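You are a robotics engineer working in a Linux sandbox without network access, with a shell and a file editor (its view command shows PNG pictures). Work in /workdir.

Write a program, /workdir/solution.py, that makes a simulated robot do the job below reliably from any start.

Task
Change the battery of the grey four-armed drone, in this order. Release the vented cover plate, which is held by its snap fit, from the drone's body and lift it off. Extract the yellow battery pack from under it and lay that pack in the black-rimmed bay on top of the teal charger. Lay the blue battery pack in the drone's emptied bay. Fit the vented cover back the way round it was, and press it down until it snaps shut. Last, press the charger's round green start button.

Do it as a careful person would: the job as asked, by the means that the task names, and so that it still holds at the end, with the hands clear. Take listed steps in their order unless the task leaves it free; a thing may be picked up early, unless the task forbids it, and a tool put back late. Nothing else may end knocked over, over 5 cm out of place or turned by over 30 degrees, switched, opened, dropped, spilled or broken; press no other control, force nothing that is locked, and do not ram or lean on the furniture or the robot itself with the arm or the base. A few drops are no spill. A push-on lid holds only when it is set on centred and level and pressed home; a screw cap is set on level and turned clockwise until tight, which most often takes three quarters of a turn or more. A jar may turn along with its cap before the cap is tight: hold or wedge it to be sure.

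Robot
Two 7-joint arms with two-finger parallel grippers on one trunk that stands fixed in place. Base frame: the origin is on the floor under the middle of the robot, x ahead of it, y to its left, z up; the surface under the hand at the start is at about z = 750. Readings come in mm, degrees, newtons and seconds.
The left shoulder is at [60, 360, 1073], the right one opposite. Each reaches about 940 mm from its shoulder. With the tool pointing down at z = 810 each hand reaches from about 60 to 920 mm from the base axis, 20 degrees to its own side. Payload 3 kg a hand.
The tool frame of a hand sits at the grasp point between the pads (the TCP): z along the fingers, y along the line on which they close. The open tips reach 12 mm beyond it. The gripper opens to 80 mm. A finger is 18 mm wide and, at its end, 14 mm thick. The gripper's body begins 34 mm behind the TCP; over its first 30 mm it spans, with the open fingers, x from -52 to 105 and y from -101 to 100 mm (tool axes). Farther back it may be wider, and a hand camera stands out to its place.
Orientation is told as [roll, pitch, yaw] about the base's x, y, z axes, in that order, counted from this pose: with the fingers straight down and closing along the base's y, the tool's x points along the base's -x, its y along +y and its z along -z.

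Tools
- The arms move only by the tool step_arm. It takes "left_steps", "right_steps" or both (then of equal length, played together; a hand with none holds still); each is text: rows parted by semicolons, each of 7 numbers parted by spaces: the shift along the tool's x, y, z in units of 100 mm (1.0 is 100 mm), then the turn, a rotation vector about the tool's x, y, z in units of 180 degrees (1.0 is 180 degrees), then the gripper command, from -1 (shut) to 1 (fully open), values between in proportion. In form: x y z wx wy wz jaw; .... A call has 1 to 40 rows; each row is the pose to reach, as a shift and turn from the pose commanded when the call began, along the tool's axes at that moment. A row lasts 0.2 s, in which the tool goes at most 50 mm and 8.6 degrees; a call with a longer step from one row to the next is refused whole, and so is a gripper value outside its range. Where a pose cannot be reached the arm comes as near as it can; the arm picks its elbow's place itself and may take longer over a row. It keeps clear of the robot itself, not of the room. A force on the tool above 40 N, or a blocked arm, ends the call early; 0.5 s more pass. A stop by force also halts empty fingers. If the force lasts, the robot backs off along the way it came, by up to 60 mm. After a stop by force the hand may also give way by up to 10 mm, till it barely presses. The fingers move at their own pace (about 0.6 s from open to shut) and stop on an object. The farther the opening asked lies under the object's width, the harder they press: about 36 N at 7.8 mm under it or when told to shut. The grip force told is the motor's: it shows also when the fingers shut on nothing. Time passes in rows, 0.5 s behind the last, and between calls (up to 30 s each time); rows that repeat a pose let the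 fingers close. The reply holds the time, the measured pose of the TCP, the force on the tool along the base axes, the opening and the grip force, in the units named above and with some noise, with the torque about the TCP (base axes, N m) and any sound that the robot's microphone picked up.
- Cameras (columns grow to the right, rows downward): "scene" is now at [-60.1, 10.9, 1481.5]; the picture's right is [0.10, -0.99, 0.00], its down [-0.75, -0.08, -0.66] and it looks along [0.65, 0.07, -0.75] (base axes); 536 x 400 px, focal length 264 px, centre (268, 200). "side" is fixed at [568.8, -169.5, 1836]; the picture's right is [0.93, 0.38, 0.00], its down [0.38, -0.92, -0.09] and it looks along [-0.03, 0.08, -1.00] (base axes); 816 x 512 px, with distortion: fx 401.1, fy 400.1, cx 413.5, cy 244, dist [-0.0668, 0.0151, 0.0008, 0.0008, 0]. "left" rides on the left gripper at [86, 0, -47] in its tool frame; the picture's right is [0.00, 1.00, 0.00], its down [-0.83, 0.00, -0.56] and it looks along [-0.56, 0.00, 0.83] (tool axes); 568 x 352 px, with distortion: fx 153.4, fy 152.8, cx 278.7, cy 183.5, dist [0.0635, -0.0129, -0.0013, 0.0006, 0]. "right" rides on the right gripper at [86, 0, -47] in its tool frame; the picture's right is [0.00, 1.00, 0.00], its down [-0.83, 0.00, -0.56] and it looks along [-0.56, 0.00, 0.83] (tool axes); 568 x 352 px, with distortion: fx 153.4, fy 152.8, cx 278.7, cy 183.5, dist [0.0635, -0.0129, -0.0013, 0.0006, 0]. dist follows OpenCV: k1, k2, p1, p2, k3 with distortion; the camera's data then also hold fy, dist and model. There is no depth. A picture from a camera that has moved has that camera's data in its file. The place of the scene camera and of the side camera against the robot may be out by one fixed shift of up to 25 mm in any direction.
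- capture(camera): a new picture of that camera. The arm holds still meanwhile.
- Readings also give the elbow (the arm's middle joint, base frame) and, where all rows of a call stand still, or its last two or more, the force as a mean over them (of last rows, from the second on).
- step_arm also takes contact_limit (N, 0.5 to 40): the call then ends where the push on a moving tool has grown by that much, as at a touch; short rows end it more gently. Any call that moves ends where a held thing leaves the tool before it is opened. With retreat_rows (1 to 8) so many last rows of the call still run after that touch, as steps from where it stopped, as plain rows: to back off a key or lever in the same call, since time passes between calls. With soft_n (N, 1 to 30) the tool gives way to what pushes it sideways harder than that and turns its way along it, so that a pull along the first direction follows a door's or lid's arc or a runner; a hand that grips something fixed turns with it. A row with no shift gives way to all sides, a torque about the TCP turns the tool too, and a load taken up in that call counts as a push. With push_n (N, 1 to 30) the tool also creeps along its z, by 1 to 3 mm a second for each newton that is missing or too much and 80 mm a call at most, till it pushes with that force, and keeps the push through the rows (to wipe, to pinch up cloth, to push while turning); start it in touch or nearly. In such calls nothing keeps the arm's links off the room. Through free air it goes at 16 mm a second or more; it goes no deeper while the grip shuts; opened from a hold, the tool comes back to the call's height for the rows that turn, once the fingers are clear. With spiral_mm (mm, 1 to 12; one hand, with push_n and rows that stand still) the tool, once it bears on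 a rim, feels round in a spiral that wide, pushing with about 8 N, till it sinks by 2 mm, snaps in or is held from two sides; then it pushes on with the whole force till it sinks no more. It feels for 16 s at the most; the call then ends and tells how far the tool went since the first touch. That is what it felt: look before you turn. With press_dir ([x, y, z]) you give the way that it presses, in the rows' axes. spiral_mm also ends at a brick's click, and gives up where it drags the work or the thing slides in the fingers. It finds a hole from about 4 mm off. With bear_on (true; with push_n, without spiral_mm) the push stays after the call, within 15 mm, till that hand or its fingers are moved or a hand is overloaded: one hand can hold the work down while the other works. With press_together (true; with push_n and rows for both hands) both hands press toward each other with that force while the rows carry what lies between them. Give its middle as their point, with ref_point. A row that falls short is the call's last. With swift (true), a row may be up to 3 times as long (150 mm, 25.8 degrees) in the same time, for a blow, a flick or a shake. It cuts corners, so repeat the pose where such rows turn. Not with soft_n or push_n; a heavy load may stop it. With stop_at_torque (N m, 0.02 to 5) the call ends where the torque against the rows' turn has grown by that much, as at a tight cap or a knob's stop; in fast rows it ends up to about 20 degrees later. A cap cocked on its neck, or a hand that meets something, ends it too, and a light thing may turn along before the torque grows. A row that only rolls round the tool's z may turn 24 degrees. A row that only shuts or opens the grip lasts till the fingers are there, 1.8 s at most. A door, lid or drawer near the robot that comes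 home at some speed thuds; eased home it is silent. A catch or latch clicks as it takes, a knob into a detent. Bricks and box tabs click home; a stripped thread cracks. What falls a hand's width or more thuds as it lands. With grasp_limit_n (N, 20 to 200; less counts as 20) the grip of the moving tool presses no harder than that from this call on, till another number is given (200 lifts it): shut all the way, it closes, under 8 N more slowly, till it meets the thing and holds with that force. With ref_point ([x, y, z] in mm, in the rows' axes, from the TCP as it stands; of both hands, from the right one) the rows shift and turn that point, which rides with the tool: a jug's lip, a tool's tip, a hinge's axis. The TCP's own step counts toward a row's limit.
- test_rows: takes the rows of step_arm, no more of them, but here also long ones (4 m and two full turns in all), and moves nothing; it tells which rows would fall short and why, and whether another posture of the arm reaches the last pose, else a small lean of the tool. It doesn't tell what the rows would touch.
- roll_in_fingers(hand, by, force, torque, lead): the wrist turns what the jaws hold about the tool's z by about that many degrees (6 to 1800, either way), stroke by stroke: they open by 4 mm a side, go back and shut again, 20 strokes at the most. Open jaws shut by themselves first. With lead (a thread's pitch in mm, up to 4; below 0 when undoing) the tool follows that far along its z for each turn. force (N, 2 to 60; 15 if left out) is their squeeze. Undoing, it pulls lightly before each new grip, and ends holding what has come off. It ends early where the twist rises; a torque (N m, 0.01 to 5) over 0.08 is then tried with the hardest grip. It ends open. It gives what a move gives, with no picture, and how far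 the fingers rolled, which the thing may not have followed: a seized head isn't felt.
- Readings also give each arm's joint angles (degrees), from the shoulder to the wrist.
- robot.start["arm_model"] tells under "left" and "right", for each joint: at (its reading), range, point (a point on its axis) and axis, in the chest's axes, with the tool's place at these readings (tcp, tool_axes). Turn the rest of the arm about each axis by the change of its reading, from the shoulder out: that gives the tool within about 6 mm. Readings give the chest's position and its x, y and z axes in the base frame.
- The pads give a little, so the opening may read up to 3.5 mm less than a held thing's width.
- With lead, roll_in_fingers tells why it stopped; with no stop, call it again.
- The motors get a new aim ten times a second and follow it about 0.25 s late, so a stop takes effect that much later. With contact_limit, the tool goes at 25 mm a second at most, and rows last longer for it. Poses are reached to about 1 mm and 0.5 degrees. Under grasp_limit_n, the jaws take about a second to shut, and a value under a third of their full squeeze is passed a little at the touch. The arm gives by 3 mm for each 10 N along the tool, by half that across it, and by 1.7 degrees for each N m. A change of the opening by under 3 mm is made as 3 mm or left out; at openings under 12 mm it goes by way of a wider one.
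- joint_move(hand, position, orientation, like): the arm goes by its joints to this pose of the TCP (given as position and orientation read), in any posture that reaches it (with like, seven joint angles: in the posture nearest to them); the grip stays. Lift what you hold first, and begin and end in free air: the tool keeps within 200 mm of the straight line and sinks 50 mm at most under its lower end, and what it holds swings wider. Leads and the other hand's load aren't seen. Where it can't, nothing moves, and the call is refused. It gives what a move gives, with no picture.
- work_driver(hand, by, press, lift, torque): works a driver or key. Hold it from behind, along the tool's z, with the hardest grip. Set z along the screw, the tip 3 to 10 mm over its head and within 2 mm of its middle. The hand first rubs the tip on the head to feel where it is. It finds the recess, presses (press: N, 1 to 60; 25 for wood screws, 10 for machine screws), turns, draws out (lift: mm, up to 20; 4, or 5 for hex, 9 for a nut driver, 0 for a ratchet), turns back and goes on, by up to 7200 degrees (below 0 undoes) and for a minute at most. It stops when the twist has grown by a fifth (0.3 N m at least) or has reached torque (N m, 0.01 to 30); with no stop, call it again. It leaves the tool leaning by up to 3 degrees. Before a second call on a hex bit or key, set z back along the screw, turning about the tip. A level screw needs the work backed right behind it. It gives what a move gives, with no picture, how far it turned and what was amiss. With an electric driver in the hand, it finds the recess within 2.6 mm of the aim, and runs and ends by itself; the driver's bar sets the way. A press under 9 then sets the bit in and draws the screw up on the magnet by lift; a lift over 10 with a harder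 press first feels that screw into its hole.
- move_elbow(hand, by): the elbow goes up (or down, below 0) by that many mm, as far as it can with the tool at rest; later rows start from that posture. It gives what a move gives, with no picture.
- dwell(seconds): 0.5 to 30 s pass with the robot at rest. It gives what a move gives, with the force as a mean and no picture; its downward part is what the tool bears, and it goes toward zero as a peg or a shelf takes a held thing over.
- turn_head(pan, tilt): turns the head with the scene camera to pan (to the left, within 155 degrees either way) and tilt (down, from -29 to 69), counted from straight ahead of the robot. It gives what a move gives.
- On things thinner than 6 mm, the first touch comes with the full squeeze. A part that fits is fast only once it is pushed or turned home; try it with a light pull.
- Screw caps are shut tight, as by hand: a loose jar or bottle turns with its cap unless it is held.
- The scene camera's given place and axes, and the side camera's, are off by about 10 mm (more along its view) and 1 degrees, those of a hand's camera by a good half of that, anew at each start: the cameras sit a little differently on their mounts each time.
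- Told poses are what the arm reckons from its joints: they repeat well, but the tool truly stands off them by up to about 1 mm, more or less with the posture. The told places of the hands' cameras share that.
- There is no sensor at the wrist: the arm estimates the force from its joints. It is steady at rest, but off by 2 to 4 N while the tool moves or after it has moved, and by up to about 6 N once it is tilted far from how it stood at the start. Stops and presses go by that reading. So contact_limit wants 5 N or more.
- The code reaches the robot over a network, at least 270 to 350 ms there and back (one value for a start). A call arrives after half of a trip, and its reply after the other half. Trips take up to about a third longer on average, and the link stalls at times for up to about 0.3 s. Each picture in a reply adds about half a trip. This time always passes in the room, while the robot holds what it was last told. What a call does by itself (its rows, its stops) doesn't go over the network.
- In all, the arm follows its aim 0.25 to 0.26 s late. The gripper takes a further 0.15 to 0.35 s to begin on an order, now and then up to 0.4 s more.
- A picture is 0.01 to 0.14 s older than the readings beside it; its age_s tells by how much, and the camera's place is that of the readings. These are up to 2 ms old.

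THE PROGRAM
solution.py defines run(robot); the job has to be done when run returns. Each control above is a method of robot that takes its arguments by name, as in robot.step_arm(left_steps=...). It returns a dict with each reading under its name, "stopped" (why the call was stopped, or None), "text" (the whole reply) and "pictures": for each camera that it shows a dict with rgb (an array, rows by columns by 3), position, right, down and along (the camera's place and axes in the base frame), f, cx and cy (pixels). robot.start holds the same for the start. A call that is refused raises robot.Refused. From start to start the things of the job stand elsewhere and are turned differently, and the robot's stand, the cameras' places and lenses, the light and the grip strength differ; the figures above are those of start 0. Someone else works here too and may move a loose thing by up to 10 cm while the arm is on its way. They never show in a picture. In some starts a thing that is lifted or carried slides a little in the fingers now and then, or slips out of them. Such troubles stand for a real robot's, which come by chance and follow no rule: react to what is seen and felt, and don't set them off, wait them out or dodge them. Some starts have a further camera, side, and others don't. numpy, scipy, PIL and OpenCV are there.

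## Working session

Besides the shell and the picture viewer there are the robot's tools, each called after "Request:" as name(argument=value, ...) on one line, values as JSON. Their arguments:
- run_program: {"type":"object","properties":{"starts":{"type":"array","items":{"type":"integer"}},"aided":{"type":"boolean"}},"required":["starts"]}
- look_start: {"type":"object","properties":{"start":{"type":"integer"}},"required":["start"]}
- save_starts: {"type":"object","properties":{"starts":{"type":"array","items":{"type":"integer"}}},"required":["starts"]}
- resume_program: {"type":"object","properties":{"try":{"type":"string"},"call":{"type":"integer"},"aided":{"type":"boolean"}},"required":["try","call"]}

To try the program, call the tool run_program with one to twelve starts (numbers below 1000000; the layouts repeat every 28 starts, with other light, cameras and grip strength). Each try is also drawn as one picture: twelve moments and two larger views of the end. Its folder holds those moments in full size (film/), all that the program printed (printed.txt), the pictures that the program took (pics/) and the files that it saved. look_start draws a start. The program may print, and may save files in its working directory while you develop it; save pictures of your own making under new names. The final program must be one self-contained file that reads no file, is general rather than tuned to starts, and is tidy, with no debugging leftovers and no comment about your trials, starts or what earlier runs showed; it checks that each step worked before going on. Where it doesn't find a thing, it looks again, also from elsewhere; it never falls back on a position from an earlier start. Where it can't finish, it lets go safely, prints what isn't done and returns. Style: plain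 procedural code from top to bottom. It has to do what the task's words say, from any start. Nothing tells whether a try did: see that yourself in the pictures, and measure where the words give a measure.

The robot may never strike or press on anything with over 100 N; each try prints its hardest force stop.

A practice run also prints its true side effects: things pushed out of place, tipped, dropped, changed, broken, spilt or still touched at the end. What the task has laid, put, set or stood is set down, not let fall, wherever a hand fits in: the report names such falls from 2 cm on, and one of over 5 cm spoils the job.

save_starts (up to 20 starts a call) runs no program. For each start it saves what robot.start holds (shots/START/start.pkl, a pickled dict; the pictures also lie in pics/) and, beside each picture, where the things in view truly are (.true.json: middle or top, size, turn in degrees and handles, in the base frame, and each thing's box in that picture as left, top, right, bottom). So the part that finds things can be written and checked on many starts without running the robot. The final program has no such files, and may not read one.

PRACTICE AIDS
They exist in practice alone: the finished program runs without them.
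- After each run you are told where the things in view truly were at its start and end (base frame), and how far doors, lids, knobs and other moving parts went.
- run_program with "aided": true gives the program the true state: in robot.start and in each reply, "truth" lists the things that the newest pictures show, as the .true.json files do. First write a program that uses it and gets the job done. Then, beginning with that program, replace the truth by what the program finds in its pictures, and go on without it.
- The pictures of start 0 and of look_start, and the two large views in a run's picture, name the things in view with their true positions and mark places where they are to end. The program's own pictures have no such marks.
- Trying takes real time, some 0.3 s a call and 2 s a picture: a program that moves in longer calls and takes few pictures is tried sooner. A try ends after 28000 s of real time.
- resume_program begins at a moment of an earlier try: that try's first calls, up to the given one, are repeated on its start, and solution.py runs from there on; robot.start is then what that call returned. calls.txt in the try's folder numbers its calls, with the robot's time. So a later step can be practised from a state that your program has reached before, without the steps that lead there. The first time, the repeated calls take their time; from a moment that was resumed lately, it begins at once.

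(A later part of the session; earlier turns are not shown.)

```bash
cd /workdir; ls runs | tail -12; cat runs/017_start4/notes.txt | cut -c1-200
```

```text
013_start3
014_start3
015_start3
016_start0
016_start3
016_start4
016_start5
016_start6
016_start7
017_start1
017_start4
018_start1
== find the charger @0
1 capture scene #0 yellow [415, 119, 790] -90 t0 blue ba[286, -154, 760] 27 t0 drone b[415, 119, 753] -102 tNone vented [419, 120, 796] -90 t0
    spot(charger) -> [ 829. -355.  780.    0.    0.  -90.]  0.0s
== find the drone @1
3 3s step_ left [419.7, 429.9, 999.8] [-0.3, -0.1, 0.0] F[0.0, 0.2, -0.8] o80.0 j[2, -27, -13, 156, -7, 50, -5]  
4 capture scene #1 yellow [415, 119, 790] -90 t0 blue ba[286, -154, 760] 27 t0 drone b[415, 119, 753] -102 tNone
    spot(drone) -> [ 396.  124.  804.    0.    0. -100.]  1.4s
6 9s step_ right [422.8, 122.8, 905.4] [0.0, 0.0, 0.0] F[-0.2, 0.0, -0.9] o80.0 j[26, 24, 27, 114, -15, 44, 63]  
7 capture right #2 yellow [415, 119, 790] -90 t0 blue ba[286, -154, 760] 27 t0 drone b[415, 119, 753] -102 tNone vented [419, 120, 796] -90 t0
9 18s step_ right [484.8, 113.3, 848.6] [0.2, 30.1, 0.4] F[0.1, -1.1, -0.6] o80.0 j[19, 48, 30, 85, -1, 72, 45]  
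10 capture right #3 yellow [415, 119, 790] -90 t0 blue ba[286, -154, 760] 27 t0 drone b[415, 119, 753] -102 tNone vented [419, 120, 796] -90 t0
12 24s step_ right [418.7, 165.1, 844.0] [-0.2, -0.1, 84.7] F[0.9, -0.6, 0.0] o80.0 j[20, 40, 38, 106, -34, 45, -7]  
13 capture right #4 yellow [415, 119, 790] -90 t0 blue ba[286, -154, 760] 27 t0 drone b[415, 119, 753] -102 tNone vented [419, 120, 796] -90 t0
15 29s step_ right [365.3, 127.6, 845.6] [0.4, 0.1, 170.2] F[2.0, 0.2, 0.0] o80.0 j[4, 41, 54, 118, -48, 46, -81]  
16 capture right #5 yellow [415, 119, 790] -90 t0 blue ba[286, -154, 760] 27 t0 drone b[415, 119, 753] -102 tNone vented [419, 120, 796] -90 t0
    study_drone(right) -> [ 414.8  118.9  803.9    0.     0.  -102.2]  33.2s
18 33s step_ right [483.7, -202.0, 872.9] [0.0, -0.2, 99.6] F[0.0, 1.3, 0.2] o80.0 j[-44, 12, 62, 146, -21, 29, -64]  
20 36s step_ left [439.9, 119.1, 905.8] [0.2, 0.1, 0.1] F[-0.4, 1.3, -0.8] o80.0 j[20, 0, 11, 146, 0, 33, 32]  
21 capture left #6 yellow [415, 119, 790] -90 t0 blue ba[286, -154, 760] 27 t0 drone b[415, 119, 753] -102 tNone vented [419, 120, 796] -90 t0
23 45s step_ left [477.4, 114.1, 849.1] [-0.1, 30.1, -0.4] F[0.4, -1.3, 1.3] o80.0 j[16, 24, 10, 119, 9, 64, 19]  
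24 capture left #7 yellow [415, 119, 790] -90 t0 blue ba[286, -154, 760] 27 t0 drone b[415, 119, 753] -102 tNone vented [419, 120, 796] -90 t0
26 53s step_ left [363.6, 108.8, 844.4] [0.2, 0.2, -174.8] F[0.5, -0.1, 1.3] o80.0 j[7, 3, 30, 157, -5, 19, -131]  
27 capture left #8 yellow [415, 119, 790] -90 t0 blue ba[286, -154, 760] 27 t0 drone b[415, 119, 753] -102 tNone vented [419, 120, 796] -90 t0
29 57s step_ left [405.2, 68.2, 839.5] [-0.1, 0.0, -99.9] F[-3.2, 1.1, 0.4] o80.0 j[18, 11, 19, 146, -9, 23, -52]  
30 capture left #9 yellow [415, 119, 790] -90 t0 blue ba[286, -154, 760] 27 t0 drone b[415, 119, 753] -102 tNone vented [419, 120, 796] -90 t0
    study_drone(left) -> [ 414.6  119.8  804.3    0.     0.  -101.9]  35.7s
== release the cover @30
31 61s step_ left [405.2, 68.2, 839.5] [-0.1, 0.0, -99.9] F[-2.5, 0.9, 0.4] o80.0 j[18, 11, 19, 146, -9, 23, -52]  
33 62s step_ left [406.7, 92.8, 837.0] [0.0, 0.0, -100.5] F[-0.8, -1.9, 0.0] o80.0 j[16, 10, 19, 149, -8, 21, -56]  
34 capture left #10 yellow [415, 119, 790] -90 t0 blue ba[286, -154, 760] 27 t0 drone b[415, 119, 753] -102 tNone vented [419, 120, 796] -90 t0
    recognise(cover) -> 1.62 [ 414.6  120.   804.     0.1   -0.  -102. ]  0.7s
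35 65s step_ right [483.3, -201.7, 872.8] [0.0, 0.0, 99.8] F[1.0, -0.3, -0.3] o56.1 j[-44, 12, 61, 146, -21, 30, -63]  
37 68s step_ right [538.1, 21.8, 833.7] [-0.1, -14.2, 142.8] F[2.0, -1.6, -0.6] o56.1 j[-13, 49, 53, 108, -34, 48, -87]  
38 69s step_ left [407.0, 92.8, 815.1] [-0.1, 0.1, -100.4] F[0.2, 1.8, 0.7] o80.0 j[18, 14, 17, 148, -12, 18, -53]  
39 71s step_ left [407.1, 93.1, 798.0] [-0.1, 0.1, -100.4] F[-0.4, 0.2, 0.0] o80.0 j[19, 17, 15, 147, -15, 16, -51]  
40 73s step_ left [407.2, 92.9, 798.2] [0.3, 0.1, -100.5] F[-0.6, 0.9, 2.5] o69.5 j[19, 17, 14, 147, -16, 15, -50]  
41 76s step_ right [526.5, 30.3, 775.9] [-0.1, -14.2, 142.7] F[1.4, -1.5, 2.1] o56.1 j[-9, 55, 48, 107, -38, 43, -84]  
42 79s step_ right [526.4, 30.0, 776.0] [-0.1, -14.1, 142.7] F[0.3, -2.1, 2.0] o31.9 j[-9, 55, 48, 107, -38, 43, -84]  
43 82s step_ left [406.9, 93.3, 813.0] [0.3, -0.2, -100.6] F[-0.5, 0.9, -1.3] o69.3 j[18, 14, 16, 148, -13, 17, -53] pop 
44 84s step_ right [526.5, 30.1, 776.1] [-0.1, -14.2, 142.7] F[1.4, -0.6, 1.1] o55.9 j[-9, 55, 48, 107, -38, 43, -84]  
45 85s step_ right [539.7, 19.3, 843.7] [-0.1, -14.1, 142.6] F[0.0, 0.2, -1.1] o55.9 j[-14, 49, 54, 108, -33, 49, -87]  
46 88s step_ right [487.1, -199.6, 874.6] [0.0, 0.3, 100.3] F[0.4, -0.9, 0.3] o55.9 j[-43, 12, 61, 145, -22, 30, -63]  
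== lift the cover off @46
47 89s step_ left [406.4, 93.3, 830.8] [0.3, -0.1, -100.6] F[0.0, 0.0, -2.1] o69.3 j[16, 11, 19, 149, -10, 20, -55]  
48 92s step_ left [426.5, 318.4, 831.1] [-0.1, 0.1, -100.7] F[-1.1, -0.3, -2.0] o69.3 j[-4, 2, 10, 161, -1, 16, -92]  
== lay the yellow pack in the charger @48
49 95s step_ right [486.2, -200.5, 874.4] [0.0, 0.3, 100.3] F[1.0, -0.2, 0.0] o46.0 j[-44, 12, 61, 145, -22, 30, -63]  
51 98s step_ right [415.8, 118.3, 840.3] [0.3, -0.3, 77.8] F[1.7, 0.4, 0.1] o46.0 j[12, 36, 41, 115, -36, 41, 0]  
52 capture right #11 yellow [413, 120, 790] -90 t0 blue ba[286, -154, 760] 27 t0 drone b[413, 120, 753] -102 tNone vented [438, 346, 829] -91 t0
    recognise(yellow pack) -> 1.21 [413.6 119.3 799.9  -0.   -0.  -89.9]  0.2s
54 101s step_ right [413.0, 119.1, 840.3] [-0.3, 0.2, 89.9] F[2.4, -0.7, -0.6] o46.0 j[11, 37, 43, 115, -38, 42, -11]  
55 capture right #12 yellow [413, 120, 790] -90 t0 blue ba[286, -154, 760] 27 t0 drone b[413, 120, 753] -102 tNone vented [438, 346, 829] -91 t0
    recognise(yellow pack) -> 1.43 [413.5 119.2 799.9  -0.   -0.  -90.1]  0.2s
56 103s step_ right [413.2, 120.2, 828.9] [0.2, 0.2, 90.0] F[0.8, -2.0, 1.3] o46.0 j[12, 39, 42, 114, -39, 42, -10]  
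57 capture right #13 yellow [413, 120, 790] -90 t0 blue ba[286, -154, 760] 27 t0 drone b[413, 120, 753] -102 tNone vented [438, 346, 829] -91 t0
    recognise(yellow pack) -> 1.43 [413.6 119.5 799.9  -0.   -0.  -90.1]  0.2s
58 105s step_ right [413.8, 119.7, 823.1] [-0.1, -0.1, 90.0] F[0.4, -0.4, 1.1] o46.0 j[11, 40, 42, 114, -41, 41, -9]  
59 107s step_ right [413.8, 119.8, 801.0] [-0.1, -0.1, 90.0] F[1.6, 0.3, 1.8] o46.0 j[13, 42, 40, 113, -43, 39, -8]  
60 109s step_ right [413.3, 119.9, 801.1] [-0.1, -0.2, 89.6] F[2.0, 0.4, 0.8] o25.4 j[13, 42, 40, 113, -43, 39, -8]  
61 110s step_ right [413.5, 119.4, 831.2] [-0.1, -0.1, 89.6] F[0.4, 1.2, -2.3] o25.4 j[11, 39, 43, 114, -40, 41, -10]  
63 115s step_ right [429.0, -315.1, 832.2] [0.3, -0.1, 90.0] F[1.0, 0.8, -1.5] o25.4 j[-60, 6, 62, 160, -19, 17, -69]  
65 119s step_ right [799.1, -314.3, 855.9] [-0.2, 0.0, 90.0] F[-1.0, -0.6, 0.1] o25.4 j[-21, 55, 36, 75, -34, 59, -70]  
66 capture right #14 yellow [799, -315, 845] -90 t0 blue ba[286, -154, 760] 27 t0 drone b[413, 120, 753] -102 tNone vented [438, 346, 829] -91 t0
    recognise(charger) -> 1.42 [ 861.4 -393.7  780.3   -0.    -0.1  -90.2]  2.4s
68 123s step_ right [832.1, -353.5, 856.0] [0.1, 0.1, 90.0] F[-0.9, 0.3, -0.3] o25.4 j[-19, 62, 34, 61, -33, 65, -76]  
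69 capture right #15 yellow [832, -354, 845] -90 t0 blue ba[286, -154, 760] 27 t0 drone b[413, 120, 753] -102 tNone vented [438, 346, 829] -91 t0
    recognise(charger) -> 1.55 [ 861.8 -394.1  779.4    0.    -0.1  -90. ]  0.3s
    pack_in_hand() -> [  -0.4   -0.    -1.9   -0.4    0.8 -179.7]  0.2s
70 126s step_ right [862.0, -393.5, 830.8] [-0.3, 1.0, 89.6] F[0.5, 0.3, -1.3] o25.4 j[-14, 74, 31, 38, -33, 72, -83]  
71 capture right #16 yellow [862, -394, 820] -90 t1 blue ba[286, -154, 760] 27 t0 drone b[413, 120, 753] -102 tNone vented [438, 346, 829] -91 t0
    recognise(charger) -> 1.50 [ 861.8 -394.2  778.9    0.1   -0.3  -90. ]  0.4s
    pack_in_hand() -> [  -0.4   -0.1   -1.2   -0.4    0.6 -179.7]  0.3s
72 129s step_ right [861.8, -393.5, 816.0] [-0.8, 0.9, 89.6] F[0.9, -0.4, -1.5] o25.4 j[-14, 75, 31, 40, -33, 69, -82]  
73 130s step_ right [861.8, -393.4, 815.6] [-0.3, 0.5, 89.6] F[0.8, -0.6, -1.4] o25.4 j[-13, 76, 31, 37, -33, 71, -83]  
74 132s step_ right [861.5, -393.8, 801.5] [-0.6, 0.8, 89.9] F[0.5, -0.9, 0.2] o25.4 j[-13, 77, 31, 37, -33, 69, -83]  stopped in row 7 (right hand): the force on the tool changed by as muc
75 134s step_ right [861.5, -393.8, 801.6] [-0.6, 0.8, 89.9] F[0.4, -0.7, 0.3] o44.3 j[-13, 77, 31, 37, -33, 69, -83]  
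76 136s step_ right [861.2, -394.4, 831.4] [-0.5, 0.8, 89.9] F[-0.5, 0.0, -2.2] o44.3 j[-14, 73, 31, 40, -32, 70, -83]  
78 137s step_ right [831.2, -353.6, 854.7] [-0.1, 0.4, 89.8] F[0.0, 1.0, -1.3] o44.3 j[-18, 61, 33, 62, -32, 64, -76]  
79 capture right #17 yellow [861, -395, 790] -90 t0 blue ba[286, -154, 760] 27 t0 drone b[413, 120, 753] -102 tNone vented [438, 346, 829] -91 t0
    recognise(charger) -> 1.38 [ 861.8 -393.9  778.     0.1   -0.2  -90. ]  0.5s
    recognise(yellow pack) -> 1.39 [ 861.7 -394.3  799.9   -0.    -0.   -90. ]  0.2s
81 141s step_ right [462.5, -356.1, 851.7] [-0.2, 0.0, 90.1] F[2.0, 0.4, -0.5] o44.3 j[-57, 4, 56, 155, -10, 21, -82]  
== lay the blue pack in the drone @81
82 143s step_ right [462.2, -355.8, 852.0] [0.0, 0.1, 90.2] F[1.7, 0.4, 0.2] o44.3 j[-57, 4, 56, 155, -10, 22, -82]  
83 capture scene #18 yellow [861, -395, 790] -90 t0 blue ba[286, -154, 760] 27 t0 drone b[413, 120, 753] -102 tNone vented [438, 346, 829] -91 t0
    spot(blue pack) -> [ 276. -150.  770.    0.    0.   30.]  1.9s
85 150s step_ right [275.9, -149.7, 833.2] [-0.1, 0.2, -149.9] F[0.8, 1.1, -0.6] o44.3 j[-4, -9, 59, 172, 33, 15, -188]  
86 capture right #19 yellow [861, -395, 790] -90 t0 blue ba[286, -154, 760] 27 t0 drone b[413, 120, 753] -102 tNone vented [438, 346, 829] -91 t0
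    recognise(blue pack) -> 1.15 [ 286.5 -154.8  769.9   -0.    -0.    27.6]  0.3s
87 153s step_ right [285.8, -154.8, 799.7] [0.1, 0.1, -152.4] F[-0.2, 1.3, 0.9] o44.3 j[-4, 6, 36, 169, -34, 6, -140]  
88 capture right #20 yellow [861, -395, 790] -90 t0 blue ba[286, -154, 760] 27 t0 drone b[413, 120, 753] -102 tNone vented [438, 346, 829] -91 t0
    recognise(blue pack) -> 1.27 [ 286.  -154.8  769.9    0.    -0.    27.3]  0.2s
89 154s step_ right [286.4, -154.9, 792.3] [-0.2, -0.4, -152.5] F[1.0, 0.5, 0.7] o44.3 j[0, 8, 30, 168, -41, 6, -136]  
90 156s step_ right [286.5, -154.9, 792.5] [0.1, 0.1, -153.0] F[1.0, 0.3, 0.2] o44.3 j[1, 8, 28, 168, -43, 5, -134]  
91 157s step_ right [286.0, -154.8, 771.5] [0.1, 0.1, -152.5] F[-0.5, -0.2, 0.6] o44.3 j[13, 14, 13, 164, -62, 4, -119]  
92 159s step_ right [286.0, -155.0, 771.6] [0.1, 0.1, -152.6] F[-1.2, -1.7, 3.9] o25.4 j[12, 14, 13, 164, -62, 4, -119]  
93 162s step_ right [285.3, -155.7, 831.9] [0.1, 0.0, -152.6] F[1.3, -0.1, -2.6] o25.4 j[4, -7, 44, 172, 20, 13, -178]  
95 165s step_ right [414.9, -49.5, 832.6] [-0.1, -0.5, 120.3] F[-0.3, -1.2, -1.1] o25.4 j[5, 16, 32, 142, -20, 24, -64]  
97 168s step_ right [421.0, 143.6, 843.3] [-0.3, 0.4, 77.8] F[1.1, -1.6, 0.2] o25.4 j[32, 33, 22, 111, -19, 40, -10]  
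98 capture right #21 yellow [861, -395, 790] -90 t0 blue ba[421, 144, 832] -102 t0 drone b[413, 120, 753] -102 tNone vented [438, 346, 829] -91 t0
    recognise(drone) -> 1.69 [ 413.4  119.2  804.    -0.     0.1 -101.8]  0.5s
    pack_in_hand() -> [ -0.1  -0.1  -1.8  -0.2  -0.  179.6]  0.2s
99 171s step_ right [413.2, 119.3, 823.6] [-0.1, -0.3, 78.2] F[0.5, 0.3, 0.6] o25.4 j[31, 32, 22, 116, -20, 34, -10]  
100 capture right #22 yellow [861, -395, 790] -90 t0 blue ba[414, 119, 813] -102 t1 drone b[413, 120, 753] -102 tNone vented [438, 346, 829] -91 t0
    recognise(drone) -> 1.32 [ 413.4  118.7  803.7    0.     0.1 -101.8]  0.8s
    pack_in_hand() -> [ -0.1  -0.6  -1.7  -0.2  -0.4 179.7]  0.3s
101 173s step_ right [413.1, 119.1, 808.3] [-0.1, -0.3, 78.7] F[-0.4, 0.4, 0.6] o25.4 j[31, 33, 21, 116, -21, 33, -10]  
102 175s step_ right [412.2, 119.0, 809.6] [-0.1, -0.8, 78.2] F[0.1, 0.1, -0.1] o25.4 j[31, 33, 21, 116, -21, 32, -10]  
103 177s step_ right [412.8, 119.4, 792.3] [0.0, -0.6, 78.3] F[0.0, 0.3, 1.4] o25.4 j[32, 35, 20, 115, -22, 31, -9]  stopped in row 8 (right hand): the force on the tool changed by as muc
104 179s step_ right [412.9, 119.4, 792.3] [0.0, -0.6, 78.3] F[0.4, 0.2, 1.0] o33.4 j[32, 35, 20, 115, -22, 31, -9]  
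105 180s step_ right [412.5, 119.6, 832.0] [0.0, -0.6, 78.3] F[1.3, 0.0, -1.2] o33.4 j[30, 30, 22, 117, -20, 35, -11]  
107 182s step_ right [418.0, 143.1, 844.5] [0.0, 0.0, 78.3] F[1.4, -1.6, 0.1] o33.4 j[32, 32, 23, 111, -19, 39, -11]  
108 capture right #23 yellow [861, -395, 790] -90 t0 blue ba[414, 120, 763] -102 t0 drone b[414, 119, 753] -102 tNone vented [438, 345, 829] -91 t0
    recognise(drone) -> 1.90 [ 413.8  118.9  803.8   -0.     0.1 -101.7]  0.7s
    recognise(blue pack) -> 1.16 [ 413.9  121.3  769.9   -0.     0.  -101.7]  0.3s
== snap the cover back on @108
110 185s step_ right [419.1, 143.9, 844.6] [-0.1, -0.1, 78.3] F[1.0, -1.8, 0.1] o33.4 j[32, 32, 23, 111, -19, 39, -11]  
111 capture right #24 yellow [861, -395, 790] -90 t0 blue ba[414, 120, 763] -102 t0 drone b[414, 119, 753] -102 tNone vented [438, 346, 829] -91 t0
    recognise(drone) -> 1.89 [ 413.8  119.   803.8   -0.     0.1 -101.7]  0.6s
113 189s step_ right [484.5, -200.4, 874.7] [-0.2, 0.1, 100.0] F[1.9, 2.5, -0.1] o33.4 j[-5, 5, 25, 146, -5, 28, -75]  
114 192s step_ left [405.4, 92.2, 832.1] [-0.1, 0.3, -100.2] F[-0.5, 0.8, -0.6] o69.3 j[16, 10, 19, 149, -10, 21, -54]  
115 capture left #25 yellow [861, -395, 790] -90 t0 blue ba[414, 120, 763] -102 t0 drone b[414, 119, 753] -102 tNone vented [417, 120, 830] -90 t1
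    cover_in_hand() -> [-28.2   1.5   5.9  -0.4  -0.1  -2. ]  2.3s
116 194s step_ left [408.1, 93.2, 809.8] [0.5, -0.2, -99.0] F[0.1, 0.8, 1.2] o69.3 j[17, 15, 16, 148, -15, 17, -50]  
117 195s step_ left [407.9, 92.1, 810.7] [0.4, 0.3, -99.6] F[-0.6, 0.6, -1.1] o69.3 j[18, 14, 16, 148, -15, 17, -50]  
118 capture left #26 yellow [861, -395, 790] -90 t0 blue ba[414, 120, 763] -102 t0 drone b[414, 119, 753] -102 tNone vented [419, 120, 808] -90 t0
    cover_in_hand() -> [-27.8   1.8   5.9  -0.3  -0.   -2. ]  2.2s
119 199s step_ left [407.7, 92.4, 799.4] [0.4, 0.3, -99.6] F[-0.6, -0.1, 1.5] o69.3 j[19, 17, 15, 147, -17, 16, -48]  stopped in row 8 (left hand): the force on the tool changed by as much
120 201s step_ left [406.6, 92.2, 799.6] [0.4, 0.3, -99.6] F[0.3, 0.3, 0.3] o80.0 j[19, 16, 15, 147, -17, 16, -48]  
121 203s step_ left [406.9, 92.9, 831.5] [0.4, 0.3, -99.5] F[-0.6, 0.8, -2.2] o80.0 j[16, 11, 19, 149, -11, 20, -53]  
123 204s step_ left [406.1, 92.6, 836.8] [0.0, -0.3, -100.1] F[1.2, 0.3, -1.5] o80.0 j[15, 10, 20, 149, -9, 21, -56]  
124 capture left #27 yellow [861, -395, 790] -90 t0 blue ba[413, 120, 763] -102 t0 drone b[413, 119, 753] -102 tNone vented [418, 120, 797] -90 t0
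    recognise(cover) -> 1.58 [ 413.3  119.8  805.5   -0.1    0.1 -101.6]  0.4s
125 208s step_ left [406.0, 92.7, 836.6] [0.0, -0.3, -100.1] F[1.1, 0.3, -1.5] o0.0 j[15, 10, 20, 149, -9, 21, -55]  
126 209s step_ left [413.2, 119.8, 825.2] [-0.1, 0.1, -101.6] F[0.3, -0.4, -1.1] o0.0 j[12, 11, 19, 150, -11, 19, -59]  
127 211s step_ left [414.2, 119.2, 816.8] [-0.1, 0.1, -101.5] F[-1.4, 0.7, 0.6] o0.0 j[13, 12, 18, 150, -12, 18, -58] snap stopped in row 8 (left hand): the force on the tool changed by as much
128 212s step_ left [412.3, 120.2, 825.6] [-0.1, 0.1, -101.5] F[-0.1, -0.5, -2.0] o0.0 j[12, 10, 19, 150, -11, 19, -59]  
129 214s step_ left [412.3, 120.4, 832.1] [-0.1, 0.1, -101.5] F[1.5, 1.0, -1.1] o0.0 j[12, 9, 20, 151, -9, 20, -60]  
131 218s step_ left [420.1, 431.0, 999.5] [-0.2, -0.4, -0.1] F[0.3, 0.0, 0.3] o0.0 j[-16, -26, 5, 157, 3, 49, -14]  
== press the start button @131
132 220s step_ right [484.5, -200.4, 874.7] [-0.2, 0.1, 100.0] F[1.6, 0.7, -0.2] o0.0 j[-5, 5, 25, 146, -5, 28, -75]  
133 test right hand would fall short: row 25, 26 (row 25: joint 2, 7 at its end (1 is at the shoulder); short by 3.0 mm and 20.0 degrees; another posture of the arm reac
134 225s joint right [522.2, -373.6, 898.0] [0.1, -0.3, -88.0] F[0.9, 0.7, -0.5] o0.0 j[-5, 2, 4, 144, 0, 32, 87]  
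136 228s step_ right [795.0, -409.5, 857.5] [-0.1, -0.2, -87.9] F[-1.0, 0.9, -0.2] o0.0 j[-2, 48, -1, 77, 1, 54, 83]  
137 capture right #28 yellow [861, -395, 790] -90 t0 blue ba[413, 120, 763] -102 t0 drone b[413, 119, 753] -102 tNone
    recognise(charger) -> 1.49 [ 862.  -394.9  779.1    0.    -0.2  -89.9]  0.2s
138 230s step_ right [796.6, -470.9, 810.2] [0.1, -0.2, -87.9] F[0.7, -0.1, -0.6] o0.0 j[-6, 54, -2, 74, 2, 51, 78]  
139 233s step_ right [796.7, -470.4, 794.8] [0.2, -0.3, -87.9] F[2.1, -0.3, 2.5] o10.1 j[-6, 55, -2, 73, 2, 50, 78] click, click, click, click stopped in row 11 (right hand): the force on the tool pas
140 234s step_ right [795.4, -471.0, 809.5] [0.1, -0.3, -87.9] F[1.3, 0.1, -2.5] o0.0 j[-6, 54, -2, 74, 2, 51, 78] click, click, click 
141 236s step_ right [796.9, -411.7, 859.5] [-0.3, -0.3, -88.1] F[1.5, -0.2, -0.6] o0.0 j[-2, 48, -2, 77, 1, 55, 83]  
142 238s step_ right [520.8, -373.3, 896.3] [0.4, -0.2, -88.0] F[0.9, -0.3, -1.0] o0.0 j[2, 2, -3, 145, 0, 31, 86]  
```

View /workdir/start0/pics/000_side.png

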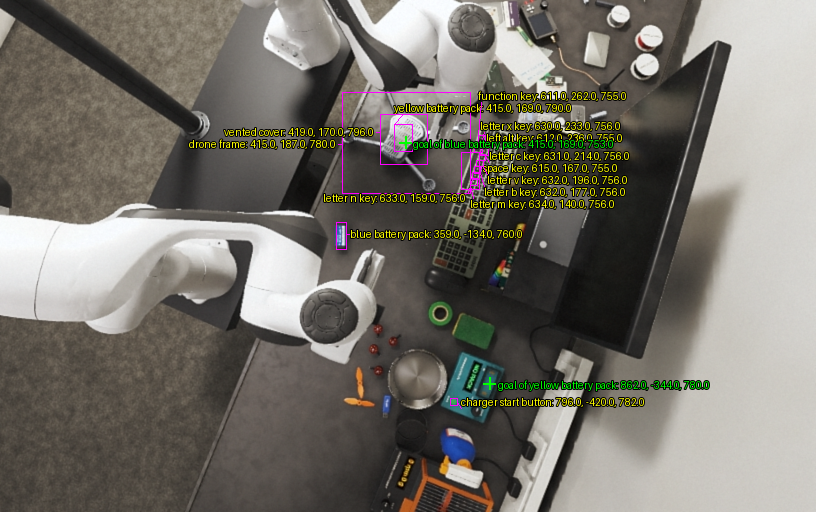

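```bash
cd /workdir; sed -n '/== release/,$p' runs/017_start1/notes.txt | cut -c1-210 | head -70; cat runs/018_start1/printed.txt
```

```text
== release the cover @30
31 59s step_ left [405.7, 117.0, 841.2] [0.0, 0.2, -100.0] F[-1.0, 1.0, -1.5] o79.9 j[18, 7, 15, 152, -5, 21, -60]  
33 60s step_ left [407.0, 141.7, 836.7] [0.1, -0.4, -100.5] F[0.3, -1.4, 0.1] o79.9 j[16, 6, 15, 154, -4, 19, -65]  
34 capture left #10 yellow [415, 169, 790] -90 t0 blue ba[413, -232, 760] -125 t0 drone b[415, 169, 753] -102 tNone vented [419, 171, 796] -90 t0
    recognise(cover) -> 1.57 [ 415.   168.5  804.6   -0.1   -0.1 -102.4]  0.6s
35 64s step_ right [482.9, -149.5, 875.7] [0.3, 0.0, 99.8] F[0.0, -0.5, 1.5] o55.9 j[-33, 14, 57, 141, -23, 32, -56]  
37 66s step_ right [537.7, 73.4, 833.0] [0.1, -13.9, 142.3] F[0.3, -0.7, -0.3] o55.9 j[-5, 53, 51, 101, -34, 50, -84]  
38 67s step_ left [406.5, 141.1, 816.1] [-0.1, 0.2, -101.0] F[-0.2, -1.3, 0.3] o79.9 j[17, 10, 12, 153, -8, 16, -62]  
39 68s step_ left [407.7, 141.4, 816.1] [0.0, -0.3, -101.0] F[-0.7, -1.0, -0.7] o79.9 j[17, 10, 13, 153, -7, 16, -63]  
40 70s step_ left [407.1, 141.6, 798.0] [-0.1, 0.2, -101.0] F[-0.1, -1.2, 0.5] o79.9 j[19, 14, 10, 152, -11, 13, -60]  
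41 72s step_ left [407.2, 142.2, 797.9] [0.0, 0.2, -101.0] F[-0.4, -3.4, -0.5] o69.6 j[19, 14, 10, 153, -11, 13, -60]  
42 76s step_ right [526.5, 80.5, 777.7] [-0.1, -14.2, 142.7] F[0.5, -0.1, -0.3] o55.9 j[-1, 57, 47, 100, -36, 45, -83]  stopped in row 6 (right hand): the force on the tool changed by as muc
43 78s step_ right [526.7, 81.0, 777.9] [0.1, -13.9, 142.4] F[1.8, -2.3, 0.7] o31.9 j[-1, 57, 47, 100, -36, 45, -83]  
44 81s step_ left [407.2, 142.0, 812.6] [-0.2, 0.3, -100.8] F[-3.6, 0.2, -4.3] o68.2 j[17, 11, 12, 153, -9, 16, -61]  
45 83s step_ left [407.5, 141.7, 802.7] [1.7, -0.2, -101.3] F[-6.7, 1.0, 7.8] o67.9 j[19, 13, 10, 154, -13, 11, -59]  
46 85s step_ left [407.8, 141.6, 800.5] [0.8, -0.1, -101.1] F[-2.3, 0.6, 2.9] o79.9 j[19, 13, 10, 153, -12, 12, -59]  
47 87s step_ right [526.9, 81.1, 776.7] [0.2, -14.1, 142.6] F[2.1, -2.6, -2.1] o55.9 j[-1, 57, 47, 99, -36, 45, -83]  
48 88s step_ right [539.3, 71.9, 846.1] [-0.1, -13.8, 142.7] F[0.9, 0.5, -0.5] o55.9 j[-6, 51, 52, 101, -32, 51, -85]  
49 90s step_ right [484.7, -150.0, 874.4] [0.0, -0.1, 99.9] F[0.1, 0.2, 0.5] o55.9 j[-32, 14, 55, 141, -23, 31, -57]  
!! the cover didn't come loose
== release the cover @49
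50 92s step_ left [407.3, 142.0, 798.9] [0.1, 0.1, -101.3] F[1.6, -0.3, -0.7] o79.9 j[18, 13, 10, 153, -11, 13, -60]  
51 94s step_ left [407.5, 142.2, 831.5] [0.1, 0.1, -101.2] F[0.4, -0.4, -1.5] o79.9 j[16, 7, 14, 154, -6, 18, -64]  
53 95s step_ left [407.4, 140.7, 837.2] [0.2, 0.1, -101.3] F[-0.5, -1.1, -2.4] o79.9 j[16, 6, 15, 154, -5, 19, -65]  
54 capture left #11 yellow [413, 170, 790] -89 t0 blue ba[413, -232, 760] -125 t0 drone b[413, 170, 753] -102 tNone vented [417, 171, 796] -89 t0
    recognise(cover) -> 1.58 [ 413.   168.9  804.8   -0.1   -0.1 -101.8]  0.4s
55 98s step_ right [485.1, -149.6, 874.9] [0.0, 0.1, 100.2] F[0.4, 0.3, 0.6] o55.9 j[-31, 14, 55, 141, -23, 32, -57]  
57 101s step_ right [537.1, 74.5, 835.4] [-0.1, -14.0, 143.0] F[0.1, 0.4, 0.8] o55.9 j[-5, 52, 51, 101, -33, 50, -85]  
58 102s step_ left [404.8, 143.0, 816.6] [-0.3, 0.1, -100.0] F[0.2, -1.3, -0.3] o79.9 j[16, 10, 13, 154, -8, 16, -61]  
59 103s step_ left [405.4, 141.5, 815.9] [0.1, -0.2, -100.4] F[0.9, 0.5, -1.4] o79.9 j[16, 10, 13, 154, -8, 15, -62]  
60 105s step_ left [406.1, 141.6, 798.9] [0.1, -0.2, -100.4] F[-0.8, -1.3, -1.2] o79.9 j[18, 13, 11, 153, -11, 13, -59]  
61 107s step_ left [406.1, 141.7, 799.0] [0.1, 0.2, -100.4] F[0.3, -1.8, 2.0] o69.6 j[18, 13, 11, 153, -12, 13, -59] pop 
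62 110s step_ right [528.4, 80.2, 790.5] [-0.1, -14.1, 143.0] F[0.4, -0.2, 1.0] o55.9 j[-2, 56, 47, 100, -35, 46, -84]  stopped in row 7 (right hand): the force on the tool changed by as muc
63 113s step_ right [528.3, 81.1, 790.8] [0.0, -14.5, 142.9] F[1.8, -2.5, 0.8] o31.7 j[-2, 56, 47, 100, -35, 46, -84]  
64 116s step_ left [406.7, 141.8, 814.8] [0.1, 0.2, -100.4] F[-0.5, -1.1, -2.4] o69.6 j[17, 10, 13, 153, -9, 16, -61]  
65 118s step_ right [527.0, 81.9, 790.7] [0.0, -14.1, 143.1] F[1.1, -0.5, 0.4] o55.7 j[-1, 56, 47, 100, -35, 46, -84]  
66 119s step_ right [540.7, 71.8, 858.7] [0.0, -14.1, 143.0] F[-0.5, 0.5, -1.1] o55.7 j[-6, 50, 52, 100, -31, 52, -86]  
67 121s step_ right [483.2, -149.3, 874.2] [0.1, -0.2, 99.7] F[0.3, 1.2, 0.1] o55.7 j[-30, 14, 54, 142, -21, 31, -57]  
== lift the cover off @67
68 122s step_ left [406.1, 141.6, 832.6] [0.0, 0.3, -100.4] F[1.1, -1.6, -2.3] o69.6 j[16, 7, 14, 154, -6, 19, -63]  
69 125s step_ left [422.8, 370.9, 832.2] [0.1, 0.3, -100.5] F[0.6, -2.0, -1.2] o69.6 j[-3, 1, 1, 162, -1, 15, -101]  
== lay the yellow pack in the charger @69
70 127s step_ right [483.0, -148.7, 875.1] [0.2, -0.1, 100.0] F[-0.2, 0.5, 1.2] o45.6 j[-30, 14, 55, 142, -21, 31, -57]  
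72 130s step_ right [412.2, 170.5, 839.3] [0.0, 0.2, 77.9] F[0.0, -0.8, 0.6] o45.6 j[21, 41, 38, 105, -35, 45, 0]  
73 capture right #12 yellow [411, 170, 790] -89 t0 blue ba[413, -232, 760] -125 t0 drone b[411, 170, 753] -101 tNone vented [434, 400, 829] -90 t0
    recognise(yellow pack) -> 1.35 [411.3 171.6 800.7  -0.   -0.  -89.1]  0.3s
75 132s step_ right [411.7, 172.3, 841.4] [-0.1, -0.1, 91.4] F[0.0, -0.2, 0.3] o45.6 j[19, 42, 40, 105, -37, 46, -12]  
76 capture right #13 yellow [411, 170, 790] -89 t0 blue ba[413, -232, 760] -125 t0 drone b[411, 170, 753] -101 tNone vented [434, 400, 829] -90 t0
    recognise(yellow pack) -> 1.40 [411.1 171.6 800.7  -0.   -0.  -89.1]  0.2s
77 134s step_ right [410.0, 171.9, 829.3] [0.0, -0.1, 90.8] F[0.5, 0.4, 2.2] o45.6 j[20, 43, 39, 105, -37, 45, -11]  
78 capture right #14 yellow [411, 170, 790] -89 t0 blue ba[413, -232, 760] -125 t0 drone b[411, 170, 753] -101 tNone vented [434, 400, 829] -90 t0
    recognise(yellow pack) -> 1.43 [411.2 171.8 800.7  -0.   -0.  -89.3]  0.2s
79 136s step_ right [412.3, 171.6, 824.2] [-0.1, -0.1, 90.8] F[-0.4, 0.4, 2.3] o45.6 j[20, 43, 39, 105, -38, 44, -11]  
80 137s step_ right [411.4, 171.8, 824.1] [0.0, 0.4, 90.8] F[0.9, 0.2, 1.2] o45.6 j[20, 43, 38, 104, -38, 45, -10]  
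81 138s step_ right [410.8, 171.8, 801.9] [0.0, -0.1, 90.8] F[-0.3, 0.5, 2.1] o45.6 j[21, 46, 37, 104, -39, 43, -10]  
82 140s step_ right [410.7, 171.7, 801.9] [0.0, -0.1, 90.8] F[-0.2, 0.2, 2.1] o25.4 j[21, 46, 37, 104, -39, 43, -10]  
83 142s step_ right [410.2, 172.1, 831.4] [0.0, -0.1, 90.8] F[-0.5, 0.7, -1.3] o25.4 j[20, 42, 39, 105, -37, 45, -11]  
85 146s step_ right [518.7, -315.1, 832.0] [0.1, 0.0, 89.7] F[-0.2, 1.9, 0.7] o25.4 j[-42, 18, 43, 143, -30, 26, -62]  
86 test right hand would fall short: row 9 (row 9: the arm is stretched; short by 25.0 mm and 0.0 degrees; no clear posture reaches the last pose from here; it does wit
87 REFUSED joint_move it found no way there; nothing moved
88 REFUSED joint_move it found no way there; nothing moved
!! the right arm finds no way there
== lay the yellow pack in the charger @88
90 149s step_ right [521.5, -315.5, 832.1] [0.1, 0.0, 90.2] F[-0.7, 1.3, 0.6] o25.4 j[-42, 19, 43, 142, -30, 26, -63]  
91 test right hand would fall short: row 9 (row 9: the arm is stretched; short by 25.0 mm and 0.0 degrees; no clear posture reaches the last pose from here; it does wit
92 REFUSED joint_move it found no way there; nothing moved
93 REFUSED joint_move it found no way there; nothing moved
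!! the right arm finds no way there
== lay the yellow pack in the charger @93
95 151s step_ right [521.1, -314.6, 831.8] [-0.4, 0.1, 89.7] F[-0.4, -0.4, 0.4] o25.4 j[-41, 18, 42, 143, -30, 25, -62]  
0 L 798.2 [-0.3, 0.9, 0.0] 69.8 R 778.0 [1.8, -2.3, 0.7] None | (0, [750.0, 811.0]) (0, [787.0, 804.0])
0 L 799.8 [-0.7, 1.5, -4.9] 69.8 R 778.9 [1.3, -1.0, 3.0] None | (0, [751.0, 813.0]) (0, [789.0, 806.0])
1 L 801.8 [1.4, 0.2, -9.2] 69.8 R 780.0 [0.8, -1.0, 4.9] pop | (1, [751.0, 818.0]) (0, [791.0, 809.0])
```

```bash
cd /workdir/dev; cat lg.py; cat dv.py | head -60; ls ../runs/017_start4 ../runs/017_start4/pics | head -60
```

```text
import pickle,glob,sys
from geo import *
def log(run):
    L=pickle.load(open(glob.glob('/workdir/runs/'+run+'*')[0]+'/log.pkl','rb'))
    for l in L: l['cam']={k:(np.array(v,float) if isinstance(v,(list,tuple)) else v) for k,v in l['cam'].items()}
    return L
if __name__=='__main__':
    L=log(sys.argv[1]); s=float(sys.argv[3]); ims=[]
    for i,l in enumerate(L):
        if len(sys.argv)>4 and l['tag'] not in sys.argv[4:] and str(i) not in sys.argv[4:]: continue
        im=cv2.resize(l['cam']['rgb'],None,fx=s,fy=s,interpolation=cv2.INTER_CUBIC if s>1 else cv2.INTER_AREA)
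        cv2.putText(im,'%d %s %s'%(i,l['name'],l['tag']),(3,14),0,.5,(255,0,255),1); ims.append(im)
    save('/workdir/v/a.png',ims,int(sys.argv[2]))
from mod import *
from lg import log
from geo import save
import pickle
np.set_printoptions(precision=2,suppress=True,linewidth=200)
CAL=pickle.load(open('cal.pkl','rb')); _L={}
def V(run,tag,name=None):
    if run not in _L:
        _L[run]=log(run); t={}
        for l in _L[run]: t={**t,**l['truth']}; l['now']=l['truth']; l['truth']=t
    out=[]
    for l in _L[run]:
        if l['tag']==tag and (name is None or l['name']==name):
            v=view_of(l['cam']); v['l']=l; v['raw']=l['cam']['rgb']
            if (run,l['name']) in CAL: v['mount']=CAL[run,l['name']][0]
            out.append(v)
    return out
def ortho(v,T,half,cell,grid=10,gain=1,gamma=1):
    """x to the right, y up"""
    nx,ny=int(half[0]/cell),int(half[1]/cell)
    X,Y=np.meshgrid(np.arange(-nx,nx+1)*cell,-np.arange(-ny,ny+1)*cell)
    im,ins=sample({**v,'image':v['raw'].astype(np.float32)},project(v,T,np.stack([X,Y,0*X],-1)))
    im=np.clip(255*(np.clip(im,0,255)*gain/255)**gamma*ins[...,None],0,255).astype(np.uint8).copy()
    if grid:
        for gx in range(-int(half[0]//grid)*grid,int(half[0])+1,grid):
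            for gy in range(-int(half[1]//grid)*grid,int(half[1])+1,grid):
                cv2.circle(im,(int(nx+gx/cell),int(ny-gy/cell)),1,(255,0,0) if gx and gy else (0,255,0),-1)
                if gx==0: cv2.putText(im,str(gy),(0,int(ny-gy/cell)+4),0,.35,(255,255,0),1)
            cv2.putText(im,str(gx),(int(nx+gx/cell)-8,10),0,.35,(255,255,0),1)
    return im
def overlay(v,model,T,s=2,crop=None,gamma=1,check=True):
    im=cv2.resize((255*(v['raw']/255.)**gamma).astype(np.uint8),None,fx=s,fy=s,interpolation=cv2.INTER_CUBIC)
    P=project(v,T,model[:,:3]); px,ac,f=measure(model,v,T,1); ok=f&(abs(((P-px)*ac).sum(1))<1)
    for p,o in zip(P,ok): cv2.circle(im,tuple(((p+.5)*s-.5).round().astype(int)),1,(0,255,0) if o or not check else (255,0,0),-1)
    if crop:
        c=((project(v,T,model[:,:3].mean(0)[None])[0])*s).astype(int); im=cv2.getRectSubPix(im,crop,tuple(map(float,c)))
    return im
def truthT(v,name,key='centre'):
    x=v['l']['truth'][name]; return pose(x[key],x['yaw'])
def handT(v):
    r=v['l']['reading']; h=v['l']['name']; T=pose(r[h+'_position']); T[:3,:3]=Rotation.from_euler('xyz',r[h+'_orientation'],degrees=True).as_matrix(); return T
def six(E): return np.r_[E[:3,3],Rotation.from_matrix(E[:3,:3]).as_rotvec(degrees=True)]
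OUT='/workdir/v/a.png'
../runs/017_start4:
calls.txt
film
film.png
log.pkl
notes.txt
pics
printed.txt
snap.pkl
solution.py

../runs/017_start4/pics:
000_left.json
000_left.png
000_right.json
000_right.png
000_scene.json
000_scene.png
000_side.json
000_side.png
001_scene.json
001_scene.png
004_scene.json
004_scene.png
008_right.json
008_right.png
012_right.json
012_right.png
016_right.json
016_right.png
020_right.json
020_right.png
026_left.json
026_left.png
030_left.json
030_left.png
034_left.json
034_left.png
037_left.json
037_left.png
042_left.json
042_left.png
066_right.json
066_right.png
070_right.json
070_right.png
072_right.json
072_right.png
083_right.json
083_right.png
087_right.json
087_right.png
089_right.json
089_right.png
099_right.json
099_right.png
104_scene.json
104_scene.png
107_right.json
107_right.png
```

```bash
cd /workdir/dev; python3 lg.py 017_start4 2 1.6 3 4 5 9
```

```text
(no output)
```

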